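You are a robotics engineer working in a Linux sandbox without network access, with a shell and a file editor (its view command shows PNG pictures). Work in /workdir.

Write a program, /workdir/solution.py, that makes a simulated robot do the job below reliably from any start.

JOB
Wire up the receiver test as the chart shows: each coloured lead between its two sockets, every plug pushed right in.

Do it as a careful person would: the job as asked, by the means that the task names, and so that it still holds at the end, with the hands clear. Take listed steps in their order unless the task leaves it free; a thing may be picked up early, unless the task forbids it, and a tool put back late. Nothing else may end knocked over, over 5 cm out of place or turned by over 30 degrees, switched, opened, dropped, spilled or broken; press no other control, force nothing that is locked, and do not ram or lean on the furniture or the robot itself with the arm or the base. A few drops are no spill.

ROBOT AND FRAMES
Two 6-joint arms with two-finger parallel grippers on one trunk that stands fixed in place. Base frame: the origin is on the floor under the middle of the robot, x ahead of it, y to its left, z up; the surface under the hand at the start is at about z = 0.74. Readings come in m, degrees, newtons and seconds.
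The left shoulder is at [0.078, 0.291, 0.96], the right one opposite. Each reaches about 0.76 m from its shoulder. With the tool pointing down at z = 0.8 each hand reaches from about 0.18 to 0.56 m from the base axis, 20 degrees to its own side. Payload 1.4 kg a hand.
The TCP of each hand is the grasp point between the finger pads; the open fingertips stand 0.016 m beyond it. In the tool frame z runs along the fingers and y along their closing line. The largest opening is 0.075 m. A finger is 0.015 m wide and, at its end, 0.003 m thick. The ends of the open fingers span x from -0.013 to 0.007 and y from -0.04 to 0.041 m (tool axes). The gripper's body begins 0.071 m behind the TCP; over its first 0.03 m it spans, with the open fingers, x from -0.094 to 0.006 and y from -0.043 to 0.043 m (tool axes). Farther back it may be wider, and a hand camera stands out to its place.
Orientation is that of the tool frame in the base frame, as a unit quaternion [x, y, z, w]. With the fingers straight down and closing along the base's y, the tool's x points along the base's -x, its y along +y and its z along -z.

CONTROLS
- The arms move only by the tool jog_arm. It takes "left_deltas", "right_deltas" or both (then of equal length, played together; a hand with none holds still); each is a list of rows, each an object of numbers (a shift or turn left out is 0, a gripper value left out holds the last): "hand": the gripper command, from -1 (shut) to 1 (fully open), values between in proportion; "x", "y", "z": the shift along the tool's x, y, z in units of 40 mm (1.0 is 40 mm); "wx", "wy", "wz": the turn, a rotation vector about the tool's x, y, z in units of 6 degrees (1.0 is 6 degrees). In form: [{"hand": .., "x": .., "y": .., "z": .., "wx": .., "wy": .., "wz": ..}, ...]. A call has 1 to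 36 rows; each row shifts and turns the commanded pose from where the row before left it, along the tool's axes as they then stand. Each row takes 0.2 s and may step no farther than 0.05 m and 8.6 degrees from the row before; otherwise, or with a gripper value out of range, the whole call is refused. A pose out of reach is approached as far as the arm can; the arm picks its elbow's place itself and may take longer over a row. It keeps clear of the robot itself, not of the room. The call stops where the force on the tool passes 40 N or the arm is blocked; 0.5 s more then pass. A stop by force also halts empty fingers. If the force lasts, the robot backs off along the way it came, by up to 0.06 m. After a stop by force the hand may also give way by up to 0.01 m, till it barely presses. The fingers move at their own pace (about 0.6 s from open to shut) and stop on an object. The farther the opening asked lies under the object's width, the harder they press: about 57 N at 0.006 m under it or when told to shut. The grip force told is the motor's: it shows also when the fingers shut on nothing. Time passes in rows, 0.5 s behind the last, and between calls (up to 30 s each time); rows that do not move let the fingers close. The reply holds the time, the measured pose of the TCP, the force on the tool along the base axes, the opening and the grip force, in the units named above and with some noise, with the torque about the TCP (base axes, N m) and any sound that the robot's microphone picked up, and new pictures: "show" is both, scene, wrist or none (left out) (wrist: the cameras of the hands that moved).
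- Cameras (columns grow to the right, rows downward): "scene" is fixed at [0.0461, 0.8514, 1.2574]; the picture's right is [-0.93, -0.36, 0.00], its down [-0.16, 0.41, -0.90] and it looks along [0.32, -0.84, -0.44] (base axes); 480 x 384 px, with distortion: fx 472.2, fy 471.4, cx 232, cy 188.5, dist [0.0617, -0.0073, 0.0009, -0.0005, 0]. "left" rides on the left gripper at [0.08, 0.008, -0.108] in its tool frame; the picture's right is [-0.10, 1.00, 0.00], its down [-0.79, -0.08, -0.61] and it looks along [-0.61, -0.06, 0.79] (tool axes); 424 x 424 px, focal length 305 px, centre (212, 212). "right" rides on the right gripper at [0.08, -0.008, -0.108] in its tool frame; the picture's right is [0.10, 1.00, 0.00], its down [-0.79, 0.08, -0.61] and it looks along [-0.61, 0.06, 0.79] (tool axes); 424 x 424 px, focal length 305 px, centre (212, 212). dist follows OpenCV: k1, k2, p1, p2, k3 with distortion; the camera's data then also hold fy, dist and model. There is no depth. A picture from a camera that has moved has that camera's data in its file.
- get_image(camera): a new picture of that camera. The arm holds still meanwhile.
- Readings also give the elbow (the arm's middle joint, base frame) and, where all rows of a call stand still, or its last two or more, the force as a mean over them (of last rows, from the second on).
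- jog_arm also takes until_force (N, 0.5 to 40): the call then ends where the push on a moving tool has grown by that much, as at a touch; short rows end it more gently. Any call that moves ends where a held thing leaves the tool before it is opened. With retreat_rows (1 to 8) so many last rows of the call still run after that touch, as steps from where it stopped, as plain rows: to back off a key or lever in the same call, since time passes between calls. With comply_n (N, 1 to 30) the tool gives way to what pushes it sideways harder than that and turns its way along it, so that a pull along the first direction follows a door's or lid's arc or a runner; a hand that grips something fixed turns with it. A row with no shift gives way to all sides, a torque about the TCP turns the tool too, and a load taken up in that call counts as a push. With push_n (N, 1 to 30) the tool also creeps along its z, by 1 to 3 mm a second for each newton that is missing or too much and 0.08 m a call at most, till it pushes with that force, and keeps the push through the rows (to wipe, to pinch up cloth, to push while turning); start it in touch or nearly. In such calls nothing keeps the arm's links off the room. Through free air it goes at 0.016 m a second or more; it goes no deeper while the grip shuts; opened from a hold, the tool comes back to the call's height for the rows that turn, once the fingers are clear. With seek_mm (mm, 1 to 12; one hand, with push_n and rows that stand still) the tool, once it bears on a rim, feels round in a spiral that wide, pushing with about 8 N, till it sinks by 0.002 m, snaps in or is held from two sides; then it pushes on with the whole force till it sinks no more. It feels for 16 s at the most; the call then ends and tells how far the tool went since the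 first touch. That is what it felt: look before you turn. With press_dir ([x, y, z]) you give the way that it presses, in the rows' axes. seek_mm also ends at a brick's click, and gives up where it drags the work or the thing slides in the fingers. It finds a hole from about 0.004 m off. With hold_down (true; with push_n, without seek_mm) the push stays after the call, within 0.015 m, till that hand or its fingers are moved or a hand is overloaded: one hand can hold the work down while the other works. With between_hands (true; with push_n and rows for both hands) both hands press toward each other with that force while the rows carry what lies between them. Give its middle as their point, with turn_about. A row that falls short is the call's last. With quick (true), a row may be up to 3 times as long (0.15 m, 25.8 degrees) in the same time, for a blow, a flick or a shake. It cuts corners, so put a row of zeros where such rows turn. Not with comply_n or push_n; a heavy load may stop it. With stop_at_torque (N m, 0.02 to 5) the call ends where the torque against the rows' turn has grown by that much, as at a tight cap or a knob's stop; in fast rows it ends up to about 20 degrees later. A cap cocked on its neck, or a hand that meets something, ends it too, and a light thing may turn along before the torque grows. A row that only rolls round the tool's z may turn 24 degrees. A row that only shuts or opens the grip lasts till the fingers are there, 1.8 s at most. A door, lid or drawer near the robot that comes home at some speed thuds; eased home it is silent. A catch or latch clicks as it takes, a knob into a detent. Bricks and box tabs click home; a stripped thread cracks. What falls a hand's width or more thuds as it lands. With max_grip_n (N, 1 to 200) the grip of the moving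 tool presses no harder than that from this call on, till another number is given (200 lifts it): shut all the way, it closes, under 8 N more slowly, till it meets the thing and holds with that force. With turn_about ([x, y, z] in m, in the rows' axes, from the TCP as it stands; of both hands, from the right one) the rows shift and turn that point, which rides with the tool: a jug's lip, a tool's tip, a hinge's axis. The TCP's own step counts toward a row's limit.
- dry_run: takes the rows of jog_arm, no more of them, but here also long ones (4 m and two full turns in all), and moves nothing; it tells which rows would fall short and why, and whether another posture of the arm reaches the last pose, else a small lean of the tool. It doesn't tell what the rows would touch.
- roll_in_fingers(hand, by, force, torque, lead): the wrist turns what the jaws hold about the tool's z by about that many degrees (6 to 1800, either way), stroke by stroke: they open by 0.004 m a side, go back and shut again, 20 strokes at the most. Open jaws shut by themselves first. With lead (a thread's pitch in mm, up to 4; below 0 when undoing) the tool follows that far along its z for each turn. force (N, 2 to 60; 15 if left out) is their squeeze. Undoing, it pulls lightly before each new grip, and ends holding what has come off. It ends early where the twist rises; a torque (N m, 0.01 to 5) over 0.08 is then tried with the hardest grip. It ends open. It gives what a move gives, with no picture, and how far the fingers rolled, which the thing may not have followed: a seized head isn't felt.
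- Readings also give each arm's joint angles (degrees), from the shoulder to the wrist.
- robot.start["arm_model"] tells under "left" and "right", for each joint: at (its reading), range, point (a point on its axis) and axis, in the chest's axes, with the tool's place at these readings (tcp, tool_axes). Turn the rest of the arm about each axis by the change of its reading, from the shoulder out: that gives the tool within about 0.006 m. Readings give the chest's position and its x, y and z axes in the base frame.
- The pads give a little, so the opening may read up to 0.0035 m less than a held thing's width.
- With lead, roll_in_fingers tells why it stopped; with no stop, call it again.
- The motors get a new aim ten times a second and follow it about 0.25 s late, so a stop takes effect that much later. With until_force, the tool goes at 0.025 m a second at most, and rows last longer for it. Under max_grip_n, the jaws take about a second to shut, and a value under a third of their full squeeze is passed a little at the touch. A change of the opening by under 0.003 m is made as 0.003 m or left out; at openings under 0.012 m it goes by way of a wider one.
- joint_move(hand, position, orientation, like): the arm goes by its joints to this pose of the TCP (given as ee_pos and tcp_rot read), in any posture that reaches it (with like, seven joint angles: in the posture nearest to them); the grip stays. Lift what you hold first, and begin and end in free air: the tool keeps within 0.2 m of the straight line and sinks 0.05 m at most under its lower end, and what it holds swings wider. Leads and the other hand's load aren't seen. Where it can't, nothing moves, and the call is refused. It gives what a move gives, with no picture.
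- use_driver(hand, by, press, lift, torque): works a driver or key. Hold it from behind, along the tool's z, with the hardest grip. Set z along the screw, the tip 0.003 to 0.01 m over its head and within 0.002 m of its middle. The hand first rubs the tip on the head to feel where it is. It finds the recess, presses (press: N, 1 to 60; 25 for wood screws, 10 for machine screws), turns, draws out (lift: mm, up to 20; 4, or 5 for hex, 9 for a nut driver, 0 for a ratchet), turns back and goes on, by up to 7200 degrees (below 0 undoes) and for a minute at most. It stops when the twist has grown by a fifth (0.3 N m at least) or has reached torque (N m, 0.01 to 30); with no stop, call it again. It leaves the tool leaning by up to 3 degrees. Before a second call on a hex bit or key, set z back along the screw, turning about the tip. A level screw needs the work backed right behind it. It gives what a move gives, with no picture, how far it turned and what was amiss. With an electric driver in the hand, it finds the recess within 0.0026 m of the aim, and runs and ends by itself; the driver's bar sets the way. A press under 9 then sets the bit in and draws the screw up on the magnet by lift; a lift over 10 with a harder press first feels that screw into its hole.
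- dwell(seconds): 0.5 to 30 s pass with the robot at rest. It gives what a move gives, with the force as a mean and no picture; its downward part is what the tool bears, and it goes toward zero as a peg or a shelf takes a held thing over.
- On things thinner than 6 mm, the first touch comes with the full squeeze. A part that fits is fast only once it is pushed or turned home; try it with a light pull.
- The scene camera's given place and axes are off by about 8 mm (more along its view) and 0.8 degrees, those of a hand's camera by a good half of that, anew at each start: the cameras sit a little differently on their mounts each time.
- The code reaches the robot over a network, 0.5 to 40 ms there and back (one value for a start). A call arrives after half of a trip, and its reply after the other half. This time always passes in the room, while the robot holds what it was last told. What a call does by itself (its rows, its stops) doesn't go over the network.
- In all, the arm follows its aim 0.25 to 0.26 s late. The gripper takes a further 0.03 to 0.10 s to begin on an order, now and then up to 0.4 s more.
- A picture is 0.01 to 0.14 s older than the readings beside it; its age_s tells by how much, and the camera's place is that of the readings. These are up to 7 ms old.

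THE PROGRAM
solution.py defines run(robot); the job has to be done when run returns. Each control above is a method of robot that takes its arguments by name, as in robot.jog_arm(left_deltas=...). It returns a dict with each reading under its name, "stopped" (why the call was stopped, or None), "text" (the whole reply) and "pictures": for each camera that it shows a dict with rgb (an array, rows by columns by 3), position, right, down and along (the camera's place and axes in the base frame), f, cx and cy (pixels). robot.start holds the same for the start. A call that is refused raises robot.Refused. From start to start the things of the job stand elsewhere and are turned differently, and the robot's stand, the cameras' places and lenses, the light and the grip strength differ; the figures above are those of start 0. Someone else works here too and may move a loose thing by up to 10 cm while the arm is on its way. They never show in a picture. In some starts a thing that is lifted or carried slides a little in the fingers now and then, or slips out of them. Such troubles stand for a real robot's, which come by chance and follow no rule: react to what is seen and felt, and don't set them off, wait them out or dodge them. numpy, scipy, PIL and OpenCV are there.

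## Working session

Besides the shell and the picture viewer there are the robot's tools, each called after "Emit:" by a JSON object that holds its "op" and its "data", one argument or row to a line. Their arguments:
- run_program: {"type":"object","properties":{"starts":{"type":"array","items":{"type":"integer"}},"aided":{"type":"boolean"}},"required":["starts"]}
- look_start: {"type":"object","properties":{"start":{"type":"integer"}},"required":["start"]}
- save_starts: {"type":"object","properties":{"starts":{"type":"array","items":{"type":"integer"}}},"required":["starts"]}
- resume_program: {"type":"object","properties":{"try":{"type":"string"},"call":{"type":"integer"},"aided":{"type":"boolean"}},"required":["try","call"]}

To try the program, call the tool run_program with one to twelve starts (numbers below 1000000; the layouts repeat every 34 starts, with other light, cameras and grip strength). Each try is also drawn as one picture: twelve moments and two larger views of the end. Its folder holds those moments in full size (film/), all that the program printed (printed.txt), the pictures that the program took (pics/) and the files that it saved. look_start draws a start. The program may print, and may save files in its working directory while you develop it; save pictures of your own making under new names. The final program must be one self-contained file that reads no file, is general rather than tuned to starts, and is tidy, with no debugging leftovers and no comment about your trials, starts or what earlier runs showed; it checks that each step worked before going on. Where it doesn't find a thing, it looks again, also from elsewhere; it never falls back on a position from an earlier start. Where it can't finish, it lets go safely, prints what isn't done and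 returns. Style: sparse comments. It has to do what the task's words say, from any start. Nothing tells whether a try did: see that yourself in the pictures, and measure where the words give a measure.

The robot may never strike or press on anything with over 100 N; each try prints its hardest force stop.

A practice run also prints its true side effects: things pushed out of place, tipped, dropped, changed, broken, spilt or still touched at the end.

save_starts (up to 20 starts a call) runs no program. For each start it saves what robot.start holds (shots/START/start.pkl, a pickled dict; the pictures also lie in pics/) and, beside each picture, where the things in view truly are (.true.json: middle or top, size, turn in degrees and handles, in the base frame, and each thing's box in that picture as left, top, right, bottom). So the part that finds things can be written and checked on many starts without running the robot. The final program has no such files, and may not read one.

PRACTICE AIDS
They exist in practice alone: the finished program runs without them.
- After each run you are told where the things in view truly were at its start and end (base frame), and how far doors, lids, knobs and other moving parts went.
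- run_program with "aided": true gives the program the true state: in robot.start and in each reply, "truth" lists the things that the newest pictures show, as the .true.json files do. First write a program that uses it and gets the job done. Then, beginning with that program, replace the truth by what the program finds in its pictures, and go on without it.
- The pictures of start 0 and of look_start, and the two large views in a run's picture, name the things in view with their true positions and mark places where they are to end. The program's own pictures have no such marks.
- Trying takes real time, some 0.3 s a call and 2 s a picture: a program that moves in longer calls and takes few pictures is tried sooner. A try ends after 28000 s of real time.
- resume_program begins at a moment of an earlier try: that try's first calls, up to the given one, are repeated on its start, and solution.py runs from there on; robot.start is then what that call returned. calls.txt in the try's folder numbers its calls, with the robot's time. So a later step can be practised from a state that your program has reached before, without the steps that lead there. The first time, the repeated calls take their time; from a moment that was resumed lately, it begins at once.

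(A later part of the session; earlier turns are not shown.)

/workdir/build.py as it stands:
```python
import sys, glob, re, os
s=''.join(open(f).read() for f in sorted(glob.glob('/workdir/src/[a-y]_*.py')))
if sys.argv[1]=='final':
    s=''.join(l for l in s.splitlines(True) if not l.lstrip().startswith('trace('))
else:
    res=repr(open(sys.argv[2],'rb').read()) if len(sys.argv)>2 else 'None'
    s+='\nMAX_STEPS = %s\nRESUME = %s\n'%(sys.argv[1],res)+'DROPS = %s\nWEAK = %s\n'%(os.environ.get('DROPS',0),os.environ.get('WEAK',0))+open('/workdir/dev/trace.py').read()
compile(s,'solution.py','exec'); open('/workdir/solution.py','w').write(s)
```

Emit:
{"op": "run_program", "data": {
  "starts": [208,190,177,200,166,195],
  "aided": true
}}

```text
start 208: the program ran to its end; ended at 653 s after 491 calls; force stops 0; side effects: none; picture: runs/032_start208/film.png
truly, at the start (base frame, m): red test lead middle [0.236, 0.353, 0.753]; red banana plug middle [0.324, 0.383, 0.756], turned -89.0 degrees; red banana plug middle [0.324, 0.325, 0.756], turned -89.0 degrees; black test lead middle [0.239, 0.133, 0.753]; black banana plug middle [0.326, 0.163, 0.756], turned -89.0 degrees; black banana plug middle [0.327, 0.105, 0.756], turned -89.0 degrees; yellow test lead middle [0.238, 0.243, 0.753]; yellow banana plug middle [0.325, 0.273, 0.756], turned -89.0 degrees; yellow banana plug middle [0.326, 0.215, 0.756], turned -89.0 degrees; green test lead middle [0.242, -0.087, 0.753]; green banana plug middle [0.329, -0.057, 0.756], turned -89.0 degrees; green banana plug middle [0.33, -0.115, 0.756], turned -89.0 degrees; blue test lead middle [0.24, 0.023, 0.753]; blue banana plug middle [0.328, 0.053, 0.756], turned -89.0 degrees; blue banana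 plug middle [0.328, -0.005, 0.756], turned -89.0 degrees; white test lead middle [0.243, -0.197, 0.753]
truly, at the end (base frame, m): red test lead middle [0.304, 0.246, 0.799]; red banana plug middle [0.378, 0.184, 0.802], turned -90.0 degrees; red banana plug middle [0.376, 0.312, 0.802], turned -89.0 degrees; black test lead middle [0.292, 0.247, 0.786]; black banana plug middle [0.377, 0.272, 0.802], turned -89.0 degrees; black banana plug middle [0.377, 0.224, 0.802], turned -89.0 degrees; yellow test lead middle [0.305, 0.095, 0.789]; yellow banana plug middle [0.38, 0.056, 0.802], turned -90.0 degrees; yellow banana plug middle [0.378, 0.144, 0.802], turned -89.0 degrees; green test lead middle [0.304, 0.061, 0.793]; green banana plug middle [0.38, 0.016, 0.802], turned -90.0 degrees; green banana plug middle [0.379, 0.104, 0.802], turned -89.0 degrees; blue test lead middle [0.3, -0.088, 0.789]; blue banana plug middle [0.381, -0.024, 0.802], turned -89.0 degrees; blue banana plug middle [0.382, -0.152, 0.802], turned -90.0 degrees; white test lead middle [0.301, -0.083, 0.793]
Planning anew: the black plug slipped out.
Planning anew: the black plug slipped out.
Planning anew: the black plug slipped out.
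Planning anew: the black plug slipped out.
Planning anew: the blue plug slipped out.
Planning anew: the red plug slipped out.
Planning anew: the white plug slipped out.
Planning anew: no arm reaches the white plug.
12 of 12 plugs are pushed home.

start 190: the program ran to its end; ended at 465 s after 327 calls; force stops 0; side effects: none; picture: runs/032_start190/film.png
truly, at the start (base frame, m): red test lead middle [0.31, 0.2, 0.753]; red banana plug middle [0.398, 0.227, 0.756], turned -91.0 degrees; red banana plug middle [0.396, 0.169, 0.756], turned -91.0 degrees; black test lead middle [0.305, -0.02, 0.753]; black banana plug middle [0.393, 0.007, 0.756], turned -91.0 degrees; black banana plug middle [0.392, -0.051, 0.756], turned -91.0 degrees; yellow test lead middle [0.307, 0.09, 0.753]; yellow banana plug middle [0.395, 0.117, 0.756], turned -91.0 degrees; yellow banana plug middle [0.394, 0.059, 0.756], turned -91.0 degrees; green test lead middle [0.301, -0.24, 0.753]; green banana plug middle [0.389, -0.213, 0.756], turned -91.0 degrees; green banana plug middle [0.388, -0.271, 0.756], turned -91.0 degrees; blue test lead middle [0.303, -0.13, 0.753]; blue banana plug middle [0.391, -0.103, 0.756], turned -91.0 degrees; blue banana plug middle [0.39, -0.161, 0.756], turned -91.0 degrees; white test lead middle [0.299, -0.35, 0.753]
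truly, at the end (base frame, m): red test lead middle [0.374, 0.091, 0.799]; red banana plug middle [0.446, 0.026, 0.802], turned -92.0 degrees; red banana plug middle [0.448, 0.154, 0.802], turned -91.0 degrees; black test lead middle [0.362, 0.091, 0.786]; black banana plug middle [0.447, 0.114, 0.802], turned -91.0 degrees; black banana plug middle [0.446, 0.066, 0.802], turned -91.0 degrees; yellow test lead middle [0.37, -0.059, 0.789]; yellow banana plug middle [0.443, -0.102, 0.802], turned -91.0 degrees; yellow banana plug middle [0.445, -0.014, 0.802], turned -91.0 degrees; green test lead middle [0.368, -0.093, 0.792]; green banana plug middle [0.442, -0.142, 0.802], turned -92.0 degrees; green banana plug middle [0.444, -0.054, 0.802], turned -91.0 degrees; blue test lead middle [0.358, -0.244, 0.791]; blue banana plug middle [0.442, -0.182, 0.802], turned -91.0 degrees; blue banana plug middle [0.439, -0.31, 0.802], turned -92.0 degrees; white test lead middle [0.36, -0.239, 0.794]
Planning anew: the blue plug slipped out.
Planning anew: the green plug slipped out.
Planning anew: no arm reaches the green plug.
12 of 12 plugs are pushed home.

start 177: the program ran to its end; ended at 501 s after 358 calls; force stops 0; side effects: none; picture: runs/032_start177/film.png
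truly, at the start (base frame, m): red test lead middle [0.254, 0.157, 0.753]; red banana plug middle [0.342, 0.185, 0.756], turned -91.0 degrees; red banana plug middle [0.341, 0.127, 0.756], turned -91.0 degrees; black test lead middle [0.249, -0.063, 0.753]; black banana plug middle [0.338, -0.035, 0.756], turned -91.0 degrees; black banana plug middle [0.336, -0.093, 0.756], turned -91.0 degrees; yellow test lead middle [0.252, 0.047, 0.753]; yellow banana plug middle [0.34, 0.075, 0.756], turned -91.0 degrees; yellow banana plug middle [0.339, 0.017, 0.756], turned -91.0 degrees; green test lead middle [0.245, -0.283, 0.753]; green banana plug middle [0.333, -0.255, 0.756], turned -91.0 degrees; green banana plug middle [0.332, -0.313, 0.756], turned -91.0 degrees; blue test lead middle [0.247, -0.173, 0.753]; blue banana plug middle [0.335, -0.145, 0.756], turned -91.0 degrees; blue banana plug middle [0.334, -0.203, 0.756], turned -91.0 degrees; white test lead middle [0.243, -0.393, 0.753]
truly, at the end (base frame, m): red test lead middle [0.316, 0.049, 0.791]; red banana plug middle [0.39, -0.016, 0.802], turned -92.0 degrees; red banana plug middle [0.392, 0.111, 0.802], turned -90.0 degrees; black test lead middle [0.307, 0.033, 0.79]; black banana plug middle [0.392, 0.071, 0.802], turned -91.0 degrees; black banana plug middle [0.391, 0.023, 0.802], turned -91.0 degrees; yellow test lead middle [0.314, -0.102, 0.789]; yellow banana plug middle [0.387, -0.144, 0.802], turned -91.0 degrees; yellow banana plug middle [0.389, -0.057, 0.802], turned -91.0 degrees; green test lead middle [0.312, -0.136, 0.793]; green banana plug middle [0.386, -0.184, 0.802], turned -92.0 degrees; green banana plug middle [0.388, -0.097, 0.802], turned -91.0 degrees; blue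 test lead middle [0.305, -0.284, 0.783]; blue banana plug middle [0.386, -0.225, 0.802], turned -91.0 degrees; blue banana plug middle [0.382, -0.352, 0.802], turned -92.0 degrees; white test lead middle [0.304, -0.281, 0.792]
Planning anew: the green plug slipped out.
Planning anew: the white plug slipped out.
Planning anew: no arm reaches the white plug.
12 of 12 plugs are pushed home.

start 200: the program ran to its end; ended at 454 s after 315 calls; force stops 0; side effects: none; picture: runs/032_start200/film.png
truly, at the start (base frame, m): red test lead middle [0.27, 0.268, 0.753]; red banana plug middle [0.358, 0.296, 0.756], turned -91.0 degrees; red banana plug middle [0.357, 0.238, 0.756], turned -91.0 degrees; black test lead middle [0.266, 0.048, 0.753]; black banana plug middle [0.354, 0.076, 0.756], turned -91.0 degrees; black banana plug middle [0.353, 0.018, 0.756], turned -91.0 degrees; yellow test lead middle [0.268, 0.158, 0.753]; yellow banana plug middle [0.356, 0.186, 0.756], turned -91.0 degrees; yellow banana plug middle [0.355, 0.128, 0.756], turned -91.0 degrees; green test lead middle [0.263, -0.172, 0.753]; green banana plug middle [0.351, -0.144, 0.756], turned -91.0 degrees; green banana plug middle [0.35, -0.202, 0.756], turned -91.0 degrees; blue test lead middle [0.264, -0.062, 0.753]; blue banana plug middle [0.352, -0.034, 0.756], turned -91.0 degrees; blue banana plug middle [0.351, -0.092, 0.756], turned -91.0 degrees; white test lead middle [0.261, -0.282, 0.753]
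truly, at the end (base frame, m): red test lead middle [0.334, 0.159, 0.799]; red banana plug middle [0.407, 0.095, 0.802], turned -91.0 degrees; red banana plug middle [0.408, 0.223, 0.802], turned -90.0 degrees; black test lead middle [0.322, 0.16, 0.786]; black banana plug middle [0.408, 0.183, 0.802], turned -91.0 degrees; black banana plug middle [0.407, 0.135, 0.802], turned -91.0 degrees; yellow test lead middle [0.331, 0.009, 0.789]; yellow banana plug middle [0.404, -0.033, 0.802], turned -91.0 degrees; yellow banana plug middle [0.406, 0.055, 0.802], turned -91.0 degrees; green test lead middle [0.329, -0.025, 0.792]; green banana plug middle [0.404, -0.073, 0.802], turned -91.0 degrees; green banana plug middle [0.405, 0.015, 0.802], turned -91.0 degrees; blue test lead middle [0.32, -0.175, 0.791]; blue banana plug middle [0.403, -0.113, 0.802], turned -91.0 degrees; blue banana plug middle [0.401, -0.241, 0.802], turned -91.0 degrees; white test lead middle [0.322, -0.17, 0.794]
Planning anew: the black plug slipped out.
Planning anew: the white plug slipped out.
Planning anew: the blue plug slipped out.
12 of 12 plugs are pushed home.

start 166: the program ran to its end; ended at 497 s after 340 calls; force stops 0; side effects: none; picture: runs/032_start166/film.png
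truly, at the start (base frame, m): red test lead middle [0.27, 0.268, 0.753]; red banana plug middle [0.358, 0.296, 0.756], turned -91.0 degrees; red banana plug middle [0.357, 0.238, 0.756], turned -91.0 degrees; black test lead middle [0.266, 0.048, 0.753]; black banana plug middle [0.354, 0.076, 0.756], turned -91.0 degrees; black banana plug middle [0.353, 0.018, 0.756], turned -91.0 degrees; yellow test lead middle [0.268, 0.158, 0.753]; yellow banana plug middle [0.356, 0.186, 0.756], turned -91.0 degrees; yellow banana plug middle [0.355, 0.128, 0.756], turned -91.0 degrees; green test lead middle [0.263, -0.172, 0.753]; green banana plug middle [0.351, -0.144, 0.756], turned -91.0 degrees; green banana plug middle [0.35, -0.202, 0.756], turned -91.0 degrees; blue test lead middle [0.264, -0.062, 0.753]; blue banana plug middle [0.352, -0.034, 0.756], turned -91.0 degrees; blue banana plug middle [0.351, -0.092, 0.756], turned -91.0 degrees; white test lead middle [0.261, -0.282, 0.753]
truly, at the end (base frame, m): red test lead middle [0.335, 0.16, 0.799]; red banana plug middle [0.407, 0.095, 0.802], turned -91.0 degrees; red banana plug middle [0.409, 0.223, 0.802], turned -91.0 degrees; black test lead middle [0.323, 0.16, 0.786]; black banana plug middle [0.408, 0.183, 0.802], turned -91.0 degrees; black banana plug middle [0.408, 0.135, 0.802], turned -91.0 degrees; yellow test lead middle [0.331, 0.009, 0.789]; yellow banana plug middle [0.405, -0.033, 0.802], turned -91.0 degrees; yellow banana plug middle [0.406, 0.055, 0.802], turned -91.0 degrees; green test lead middle [0.329, -0.025, 0.793]; green banana plug middle [0.404, -0.073, 0.802], turned -91.0 degrees; green banana plug middle [0.405, 0.015, 0.802], turned -91.0 degrees; blue test lead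 middle [0.32, -0.175, 0.79]; blue banana plug middle [0.403, -0.113, 0.802], turned -91.0 degrees; blue banana plug middle [0.401, -0.24, 0.802], turned -92.0 degrees; white test lead middle [0.322, -0.171, 0.794]
Planning anew: the blue plug slipped out.
Planning anew: the blue plug slipped out.
12 of 12 plugs are pushed home.

start 195: the program ran to its end; ended at 486 s after 298 calls; force stops 0; side effects: none; picture: runs/032_start195/film.png
truly, at the start (base frame, m): red test lead middle [0.383, 0.151, 0.753]; red banana plug middle [0.471, 0.179, 0.756], turned -90.0 degrees; red banana plug middle [0.47, 0.121, 0.756], turned -90.0 degrees; black test lead middle [0.382, -0.069, 0.753]; black banana plug middle [0.47, -0.041, 0.756], turned -90.0 degrees; black banana plug middle [0.469, -0.099, 0.756], turned -90.0 degrees; yellow test lead middle [0.383, 0.041, 0.753]; yellow banana plug middle [0.47, 0.069, 0.756], turned -90.0 degrees; yellow banana plug middle [0.47, 0.011, 0.756], turned -90.0 degrees; green test lead middle [0.381, -0.289, 0.753]; green banana plug middle [0.469, -0.261, 0.756], turned -90.0 degrees; green banana plug middle [0.468, -0.319, 0.756], turned -90.0 degrees; blue test lead middle [0.381, -0.179, 0.753]; blue banana plug middle [0.469, -0.151, 0.756], turned -90.0 degrees; blue banana plug middle [0.469, -0.209, 0.756], turned -90.0 degrees; white test lead middle [0.38, -0.399, 0.753]
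truly, at the end (base frame, m): red test lead middle [0.447, 0.048, 0.8]; red banana plug middle [0.522, -0.021, 0.802], turned -91.0 degrees; black test lead middle [0.437, 0.037, 0.787]; black banana plug middle [0.523, 0.067, 0.802], turned -90.0 degrees; black banana plug middle [0.522, 0.019, 0.802], turned -90.0 degrees; yellow test lead middle [0.447, -0.108, 0.789]; yellow banana plug middle [0.522, -0.149, 0.802], turned -91.0 degrees; yellow banana plug middle [0.522, -0.061, 0.802], turned -90.0 degrees; green test lead middle [0.446, -0.142, 0.792]; green banana plug middle [0.521, -0.189, 0.802], turned -91.0 degrees; green banana plug middle [0.522, -0.101, 0.802], turned -90.0 degrees; blue test lead middle [0.439, -0.292, 0.79]; blue banana plug middle [0.521, -0.229, 0.802], turned -90.0 degrees; blue banana plug middle [0.52, -0.356, 0.802], turned -91.0 degrees; white test lead middle [0.44, -0.286, 0.794]; white banana plug middle [0.521, -0.316, 0.802], turned -91.0 degrees
Planning anew: the black plug slipped out.
12 of 12 plugs are pushed home.
```

```bash
cd /workdir && dev/sm.sh '032_*' 1 | cut -c1-220
```

```text
== 032_start166
 base163.6 base164.8 c+ c+ s12
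12@180 SEAT blue -42 -111 6 11 R p38 g(0,-1) DROP <heard: thud> SETBACK the blue plug slipped out s5 s6
13@196 SEAT blue -55 -97 27 8 R p38 g(1,-1) DROP SETBACK the blue plug slipped out s6
17@256 SEAT red -62 303 23 3 L p38 nofix#127 g(0,-1) t2 t4 WEAK t6 WEAK t7 WEAK t7 i3.54 s2
18@274 AGAIN 3 L g(1,1) t13 WEAK t13 WEAK t13 WEAK t13 i3.35 s2
19@291 AGAIN 3 L g(-1,-1) t13 P snap s2
21@322 SEAT white -60 -299 -36 9 R p38 nofix#161 nofix#162 g(-2,-2) t2 P t9 P snap s0 s0 s0
22@339
340 497.4 END real 884 s
== 032_start177
 nofix#3 base160.2 base164.8 c+ c+ s12
8@124 SEAT green -44 -136 -4 7 R p38 g(-2,0) DROP SETBACK the green plug slipped out s10
19@286 SEAT white -59 -299 -37 9 R p38 nofix#141 nofix#142 g(-2,0) DROP SETBACK the white plug slipped out s1
20@301 SETBACK no arm reaches the white plug s1
21@333 SEAT white -42 -256 -19 9 R p38 g(-2,-1) t1 t-2 t-1 t2 t3 P snap s0 s0 s0
22@357
358 500.9 END real 928 s
== 032_start190
 nofix#3 base159.7 nofix#4 base159.5 c- c+ c- c+ s12
4@56 SHIFT blue -60 -30 22 -62 -88 0 R p38 g(0,0) DROP SETBACK the blue plug slipped out s12
8@120 SEAT green -64 -136 -1 7 R p38 g(-1,0) DROP SETBACK the green plug slipped out s10
9@135 SETBACK no arm reaches the green plug s10
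21@326
327 465.3 END real 842 s
== 032_start195
 nofix#3 base160.5 nofix#4 base160.1 c- c+ c- c+ s12
10@148 SEAT black -56 93 -31 2 R p38 g(1,-1) DROP SETBACK the black plug slipped out s7
11@164 SEAT black -38 112 -25 2 L p38 g(0,1) t-2 t-1 t0 t4 P t11 P t13 P snap s6
19@297
298 485.6 END real 908 s
== 032_start200
 base164.8 base163.9 c+ c+ s12
2@22 SHIFT black -61 31 -21 -62 88 0 L p38 g(0,0) DROP SETBACK the black plug slipped out s11 s12
9@133 SEAT green -58 -187 -41 5 R p38 g(0,-1) HELD[0.0, 2.6] 1.1 -0.6 -0.1/91 t-2 t4 P snap s8
12@177 SHIFT white -64 -246 -1 -62 -256 0 R p38 g(1,-1) DROP SETBACK the white plug slipped out s6
14@211 SEAT blue -44 -112 6 11 R p38 g(-2,-1) DROP SETBACK the blue plug slipped out s6
21@314
315 454.0 END real 823 s
== 032_start208
 base165.3 base164.4 c- c+ c- c+ s12
1@7 SHIFT black -63 84 0 -40 112 0 L p30 g(-1,-1) DROP SETBACK the black plug slipped out s12
3@42 SHIFT black -61 31 -19 -39 88 0 L p38 g(-1,-2) DROP <heard: thud> SETBACK the black plug slipped out s11 s12
9@139 SEAT yellow -56 187 41 6 L p38 g(1,0) t3 WEAK t4 t-4 t2 P snap s10
13@204 SEAT black -43 116 -9 1 L p38 g(-1,0) DROP SETBACK the black plug slipped out s7 s8
15@234 SEAT black -39 92 -25 2 L p38 g(0,-1) DROP SETBACK the black plug slipped out s7
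18@282 SEAT blue -40 -106 8 11 R p38 g(-1,0) DROP SETBACK the blue plug slipped out s6
22@340 SEAT red -39 244 7 0 L p38 g(1,1) DROP SETBACK the red plug slipped out s4
26@405 SEAT white -60 -299 -35 9 R p38 nofix#185 nofix#186 g(0,-1) DROP SETBACK the white plug slipped out s1
27@420 SETBACK no arm reaches the white plug s1
28@454 SEAT white -39 -258 -19 9 L p38 g(2,1) HELD[0.0, 0.2] 37. -42.9 -3.9/90 t5 WEAK t10 WEAK t11 WEAK t11 i5.17 s0 s0 s0
29@475 AGAIN 9 R g(1,-1) t11 P snap s0 s0 s0
30@490
491 653.1 END real 1069 s
```

```bash
cd /workdir && grep -l "not where it was" runs/*/log.txt; python3 - <<'E'
import glob,re,numpy as np
n=0
for f in sorted(glob.glob('/workdir/runs/0[23]*/log.txt')):
    s=open(f).read()
    for m in re.finditer(r'(\d+) +[\d.]+ recheck \[(.*?)\]',s):
        v=np.array(m[2].split(),float); n+=1
        if np.linalg.norm(v)>4: print(f[14:28],m[1],v)
print(n)
# first-survey plug places against the usual ones
for f in sorted(glob.glob('/workdir/runs/0[23]*/log.txt')):
    s=open(f).read().split(' STEP ')
    if len(s)<3: continue
    sv=[re.findall(r' survey \w+(.*)',p) for p in s[:2]]
    if not sv[0] or not sv[1]: continue
    for k,x in enumerate(sv):
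        w=x[-1].split(); P=np.array([[float(a) for a in c.split(',')] for c in w[1::2]]); 
        if len(P)!=12: continue
        d=np.abs(P[:,1]-np.array([304,246,194,136,84,26,-26,-84,-136,-194,-246,-304])); 
        bad=[(w[2*i],P[i].tolist()) for i in range(12) if (d[i]>4 or abs(P[i,0]+63)>4) and (k==0 or w[2*i]!='bla')]
        if bad: print(f[14:28],k,bad)
E
sed -n 1,60p shots/0/pics/000_scene.true.json 2>/dev/null | tr -d ' \n' | cut -c1-900
```

```text
runs/018_start8/log.txt
runs/022_start67/log.txt
runs/028_start113/log.txt
runs/030_start181/log.txt
435
{"time_s":0.0,"things":[{"name":"redtestlead","centre":[0.244,0.302,0.753],"corners":[[0.203,0.323,0.752],[0.203,0.282,0.752],[0.304,0.273,0.756],[0.305,0.331,0.756]],"top_z":0.756,"box":[198,288,272,329]},{"name":"redbananaplug","centre":[0.332,0.331,0.756],"size":[0.012,0.012,0.058],"yaw":-90.0,"tilt":90,"foot_top_z":[0.75,0.762],"box":[165,301,199,315]},{"name":"redbananaplug","centre":[0.331,0.273,0.756],"size":[0.012,0.012,0.058],"yaw":-90.0,"tilt":90,"foot_top_z":[0.75,0.762],"box":[182,279,214,293]},{"name":"blacktestlead","centre":[0.243,0.082,0.753],"corners":[[0.202,0.103,0.752],[0.202,0.062,0.752],[0.303,0.053,0.756],[0.303,0.111,0.756]],"top_z":0.756,"box":[246,225,305,252]},{"name":"blackbananaplug","centre":[0.33,0.111,0.756],"size":[0.012,0.012,0.058],"yaw":-90.0,"tilt":90,"foot_top_z":[0.75,0.762],"box":[219,233,246,243]},{"name":"blackbananaplug","centre":[0.33,0.053,0.7
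```

```bash
cd /workdir && python3 build.py final && python3 dev/lint.py && grep -n -i -E 'trace|debug|start [0-9]|run [0-9]|open\(|pickle|#' solution.py; sed -n '/^Plug = /,$p' solution.py
```

```text
1256 lines
Plug = namedtuple('Plug', 'colour T')
INSERTING = (grip(38, -0.0085), grip(34, -0.0075), grip(30, -0.0085))
OUTLOOKS = ((-0.11, 0.155, 0.16, 0), (-0.12, 0.23, 0.17, 0), (-0.1, 0.1, 0.15, 5), (-0.16, 0.2, 0.18, 0))
SHIFTING = [grip(pitch, tip) for pitch in (38, 30, 20, 10, 0, -12) for tip in (-0.004, 0.003, -0.009, 0.009)]


class Bench:
    def __init__(self, robot):
        self.arms = [Arm(robot, 'left'), Arm(robot, 'right')]
        self.wiring, self.order, self.loose, self.seated = {}, [], [], {}
        self.home, self.pushes, self.tries, self.moves = set(), Counter(), Counter(), Counter()

    def stand_at(self, x, y, z, pitch, **how):
        """Takes the left hand to a place in the base frame, and the right one opposite."""
        move_both({arm: [inv(arm.board) @ hand_pose([x, y * arm.sign, z], pitch)] for arm in self.arms}, **how)

    def park(self):
        self.stand_at(0.29, 0.31, 0.95, 20)

    def find_board(self):
        move_both({arm: [raised(arm.read, 0.98)] for arm in self.arms})
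        given, found = {}, {}
        for y, z, pitch in ((0.13, 0.94, 37), (0.2, 0.99, 30), (0.11, 0.92, 46), (0.25, 0.95, 38)):
            self.stand_at(0.31, y, z, pitch, look=True)
            for arm in self.arms:
                view = arm.picture()
                board = search_board(view)
                camera, given[arm] = view.T, inv(arm.read) @ view.T
                if arm.mount is None:
                    arm.mount = find_mount([view], given[arm])
                if board is not None and arm.mount is not None:
                    found[arm] = inv(board) @ camera @ inv(arm.mount), arm.q
            if len(found) == 2 and all(np.array_equal(q, arm.q) for arm, (_, q) in found.items()):
                break
        else:
            raise Setback('the instruments were not found')
        boards = [arm.read @ inv(tool) for arm, (tool, _) in found.items()]
        x, y, _ = np.mean(boards, 0)[:3, 3]
        for arm, (tool, _) in found.items():
            arm.board = pose([x, y, MAT_HEIGHT], turn('z', np.mean([heading(board) for board in boards])))
            arm.learn(tool)
        self.stand_at(0.235, 0.16, 0.95, -16, look=True)
        for arm in self.arms:
            arm.find_base()

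    def read_chart(self):
        """Looks at the chart from several places until two readings agree."""
        readings = []
        for y, yaw, pitch in itertools.product((0.1, 0.14), (0, -14, 14), (64, 70)):
            move_both({arm: [hand_pose([-0.05, y * arm.sign, 0.21], pitch, yaw)] for arm in self.arms}, look=True)
            for arm in self.arms:
                view = arm.picture()
                wiring = chart_wiring(view)
                if wiring and wiring in readings:
                    self.wiring = wiring
                    return
                readings.append(wiring)
        raise Setback('the chart could not be read')

    def open_sockets(self, colour):
        return [socket for socket in self.wiring[colour] if socket not in self.seated]

    def lead_of(self, socket):
        return next(colour for colour, sockets in self.wiring.items() if socket in sockets)

    def plugs(self, colour):
        return [plug for plug in self.loose if plug.colour == colour]

    def check_sockets(self, view, evidence):
        for colour, sockets in self.wiring.items():
            for socket in sockets:
                if view.fixed and view.sees(view.project(SOCKETS[socket] - [[0, 0, 0], [0.04, 0, 0]]), 10).all():
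                    evidence.setdefault(socket, []).append(plug_in_socket(view, colour, socket))
        for socket, sightings in evidence.items():
            fit, _ = max(sightings, key=lambda sighting: sighting[0].sure)
            if fit.sure > SURELY_IN:
                self.seated[socket] = fit.T
            else:
                self.seated.pop(socket, None)

    def find_loose(self, views):
        """Notes the plugs on the mat; tells whether all are accounted for beyond doubt."""
        sightings = []
        for view in views:
            for T in self.seated.values():
                draw_plug(view.hidden, view, T, grown=0.002)
            for colour in filter(self.open_sockets, self.wiring):
                sightings += [(sure - abs(T[1, 3] - view.T[1, 3]) - 0.5 * (not view.fixed), Plug(colour, T))
                              for sure, T in lying_plugs(view, colour)]
        self.loose, doubts = [], False
        for sure, plug in sorted(sightings, key=lambda s: -s[0]):
            known = self.plugs(plug.colour)
            if (sure > 2.9 and len(known) < len(self.open_sockets(plug.colour))
                    and not any(same_plug(plug.T, other.T) for other in known)):
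                self.loose.append(plug)
                doubts = sure < 3.4
        return len(self.loose) + len(self.seated) == 12 and not doubts

    def survey(self):
        """Looks at the sockets and the mat, from more places if plugs are missing."""
        views, evidence = [], {}
        for x, y, z, pitch in OUTLOOKS:
            move_both({arm: [hand_pose([x, y * arm.sign, z], pitch)] for arm in self.arms}, look=True)
            for arm in self.arms:
                view = arm.look()
                self.check_sockets(view, evidence)
                views.append(view)
            if self.find_loose(views) and (self.loose or len(evidence) == 12):
                break
        self.home -= {socket for socket, sightings in evidence.items()
                      if all(fit.sure <= SURELY_IN or proud > 0.0055 for fit, proud in sightings)}
        self.park()

    def obstacles(self, plug):
        """Points on the other plugs and the near part of their cords."""
        body = itertools.product(np.linspace(PLUG_REAR, PLUG_FRONT, 8), (-PLUG_HALF, PLUG_HALF), (-0.003, PLUG_HALF))
        sleeve = itertools.product(np.arange(-0.03, PLUG_REAR, 0.004), (-0.003, 0.003), [0.002])
        cord = itertools.product(np.arange(-0.06, -0.03, 0.004), [0], [0.002])
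        points, others = [*body, *sleeve, *cord], [other.T for other in self.loose] + list(self.seated.values())
        return np.vstack([place(T, points) for T in others if T is not plug.T] + [np.ones(3)])

    def outward(self, colour):
        """Sorts the leads from the middle outward: by their sockets, then by where their plugs lie."""
        lying = np.mean([plug.T[1, 3] for plug in self.plugs(colour)] or 0)
        return 5 * abs(SOCKET_Y[list(self.wiring[colour])].mean()) + abs(lying) - 0.1 * lying

    def shade(self, y, colours):
        """How far a plug at y would lie under the cords of these leads, once they are plugged in."""
        spans = [SOCKET_Y[list(self.wiring[colour])] for colour in colours]
        return sum(np.maximum(0, np.minimum(y - span.min(), span.max() - y) + ELBOW_ROOM) for span in spans)

    def crowding(self, y, colour):
        return sum(np.maximum(0, ELBOW_ROOM - np.abs(y - plug.T[1, 3])) for plug in self.loose if plug.colour != colour)

    def stubborn(self, plug):
        """Every few tries, a plug is tried with the other arm and without regard for room."""
        return self.tries[plug.colour] % 4 == 3

    def arms_for(self, plug, y):
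        middle = (plug.T[1, 3] + y) / 2
        return sorted(self.arms, key=lambda arm: -arm.sign * (middle + arm.board[1, 3]), reverse=self.stubborn(plug))

    def can_pick(self, arm, plug, goal):
        roomy = self.stubborn(plug) or finger_room(goal, self.obstacles(plug)).min() > PLUG_HALF - 0.001
        way_down = [shifted(goal, [-0.003, 0, z]) for z in (0.085, 0.05, 0.034, 0.017, -0.002)]
        return roomy and clears_boxes(goal) and arm.reaches(way_down)

    def way_in(self, plug, T, socket):
        """An arm and a grip that take a plug from T into the socket, or None."""
        for hold, arm in itertools.product(INSERTING, self.arms_for(plug, SOCKET_Y[socket])):
            goals = [pose(SOCKETS[socket] + d) @ hold for d in ([TOUCHING - 0.004, 0, 0.03], [HOME + 0.005, 0, 0])]
            if self.can_pick(arm, plug, T @ hold) and arm.reaches(goals, PUSH_FORCE + 2):
                return arm, hold
        return None

    def shift(self, plug, spot):
        """Lays a plug at another spot of the mat; tells whether an arm could reach both."""
        for hold, arm in itertools.product(SHIFTING, self.arms_for(plug, spot[1, 3])):
            rests = [spot @ pose([0, 0, 0.0004 * tilt], turn('y', -tilt)) @ hold for tilt in (0, 8, 16)]
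            rest = next(filter(clears_boxes, rests), rests[0])
            if self.can_pick(arm, plug, plug.T @ hold) and self.can_pick(arm, plug, rest):
                self.handle(arm, plug, hold, lay, rest)
                return True
        return False

    def spots(self, plug, y, socket):
        """Free spots at y from which a plug can be taken to its socket; beside another plug it is best set ahead."""
        others = [other for other in self.loose if other is not plug]
        close = any(0.01 < abs(other.T[1, 3] - y) < 0.03 and other.colour != plug.colour for other in others)
        straight = [(x, 0) for x in ((-0.04, -0.062) if close else (-0.062, -0.05, -0.039))]
        for x, yaw in straight + [(-0.036, 28), (-0.036, -28)]:
            spot = pose([x, y, REST_Z], turn('z', yaw))
            free = all(apart(spot, other.T) > 0.015 for other in others)
            if free and self.way_in(plug, shifted(spot, [-0.005, 0, 0]), socket):
                yield spot

    def other_spots(self, plug, socket):
        """Where to lay a plug that cannot go in from where it is: in line with it, else nearer its socket."""
        now = plug.T[1, 3]
        near = np.clip(now, SOCKET_Y[socket] - 0.1, SOCKET_Y[socket] + 0.1)
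        steps = np.sign(SOCKET_Y[socket] - now) * np.array([0, 0.012, -0.012, 0.028, -0.028, 0.05])
        for y in dict.fromkeys(np.clip(np.r_[now + steps[:3], near + steps], -0.305, 0.305)):
            yield from (spot for spot in self.spots(plug, y, socket) if distance(spot, plug.T) > 0.008)

    def make_room(self, colour):
        """Moves a plug of this lead from under where the earlier leads will hang; tells whether it did."""
        plugs = sorted(self.plugs(colour), key=lambda plug: plug.T[1, 3])
        earlier = self.order[:self.order.index(colour)]
        self.moves[colour] += 1
        now = np.array([plug.T[1, 3] for plug in plugs])
        ys = np.r_[now, np.arange(-0.32, 0.321, 0.002)]
        pairs = np.stack(np.meshgrid(ys, ys), -1).reshape(-1, 2)
        width = pairs[:, 1] - pairs[:, 0]
        strain = np.clip(width, ELBOW_ROOM, 0.12) - width
        pinch = np.c_[self.shade(pairs, earlier), self.crowding(pairs, colour), strain]
        effort = np.abs(pairs - now) + 0.05 * (pairs != now)
        pair = pairs[((pinch ** 2).sum(1) / 0.0006 + effort.sum(1)).argmin()]
        k = int(pair[1] > now[1] or pair[0] == now[0])
        socket = self.wiring[colour][1 - k]
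        return pair[k] != now[k] and any(self.shift(plugs[k], spot) for spot in self.spots(plugs[k], pair[k], socket))

    def next_plug(self, colour):
        plugs, sockets = sorted(self.plugs(colour), key=lambda plug: -plug.T[1, 3]), self.open_sockets(colour)
        if len(plugs) < 2:
            return plugs[0], min(sockets, key=lambda socket: abs(SOCKET_Y[socket] - plugs[0].T[1, 3]))

        def strain(k, j):
            pull = (SOCKET_Y[sockets[j]] - plugs[1 - k].T[1, 3]) * (1 - 2 * k)
            return max(0, pull - 0.1) + 0.03 * (k != j) + (pull < 0.025)

        k, j = min(itertools.product((0, 1), (0, 1)), key=lambda kj: strain(*kj))
        return plugs[k], sockets[j]

    def handle(self, arm, plug, hold, action, goal):
        """Picks a loose plug and lays or seats it; if that fails, it is laid back."""
        pick(arm, plug, hold, self.obstacles(plug))
        try:
            return action(arm, plug.colour, goal)
        except Setback:
            if arm.holding:
                lay(arm, plug.colour, shifted(plug.T @ hold, [0, 0, 0.003]))
            raise

    def leave_in(self, arm, socket, snapped):
        self.seated[socket] = pose(SOCKETS[socket] + [HOME, 0, 0])
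        if snapped:
            self.home.add(socket)
        let_go(arm, look=not snapped)
        if not snapped:
            view = arm.look()
            fit, proud = plug_in_socket(view, self.lead_of(socket), socket)
            self.seated[socket] = fit.T
            if self.pushes[socket] > 1 and fit.sure > SURELY_IN and proud < 0.002:
                self.home.add(socket)

    def push_again(self, socket):
        plug = Plug(self.lead_of(socket), self.seated[socket])
        self.pushes[socket] += 1
        arm, hold = self.way_in(plug, plug.T, socket) or (self.arms_for(plug, SOCKET_Y[socket])[0], INSERTING[0])
        pick(arm, plug, hold, self.obstacles(plug))
        self.leave_in(arm, socket, push_home(arm, plug.colour, socket, *pin_tip(arm, plug.colour, socket))[0])

    def bring_in(self, colour):
        """Seats a plug of this lead, or first lays it where it can be taken for that."""
        plug, socket = self.next_plug(colour)
        self.tries[colour] += 1
        way = self.tries[colour] % 4 and self.way_in(plug, plug.T, socket)
        if way:
            arm, hold = way
            self.leave_in(arm, socket, self.handle(arm, plug, hold, seat, socket))
            self.tries.clear()
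        elif not any(self.shift(plug, spot) for spot in self.other_spots(plug, socket)):
            raise Setback('no arm reaches the %s plug' % colour)

    def prepare(self, colour, later):
        """Clears the mat under where this lead will hang; tells whether a plug was moved."""
        for other in later:
            under = [self.shade(plug.T[1, 3], [colour]) > 0.008 for plug in self.plugs(other)]
            if len(under) == 2 and any(under) and self.moves[other] < 4 and self.make_room(other):
                return True
        return False

    def step(self):
        """Does the next thing; tells whether there was one."""
        for socket in self.seated:
            if socket not in self.home and self.pushes[socket] < 6:
                self.push_again(socket)
                return True
        todo = [colour for colour in self.order if self.plugs(colour) and self.tries[colour] < 12]
        if not todo:
            return False
        colour, *later = todo
        if len(self.open_sockets(colour)) < 2 or not self.prepare(colour, later):
            self.bring_in(colour)
        return True

    def recover(self):
        """Lets go and lifts any hand that is still down."""
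        for arm in self.arms:
            for last in (False, False, True):
                try:
                    if arm.tool()[2, 3] < TRAVEL_Z - 0.01 or arm.holding:
                        let_go(arm)
                except Setback:
                    if last:
                        raise

    def work(self):
        self.find_board()
        self.read_chart()
        idle = 0
        for _ in range(100):
            self.survey()
            self.order = self.order or sorted(self.wiring, key=self.outward)
            if len(self.home) == 12:
                return
            try:
                idle = 0 if self.step() else idle + 1
            except Setback as setback:
                print('Planning anew: %s.' % setback)
                self.recover()
            if idle > 2:
                return


def run(robot):
    bench = Bench(robot)
    try:
        bench.work()
    except (Setback, robot.Refused) as setback:
        print('Stopped: %s.' % setback)
    bench.park()
    for socket in sorted(set(range(12)) - bench.home):
        print('Not done: socket %d from the left has %s.'
              % (socket + 1, 'a plug that may not be right in' if socket in bench.seated else 'no plug'))
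    print('%d of 12 plugs are pushed home.' % len(bench.home))
```

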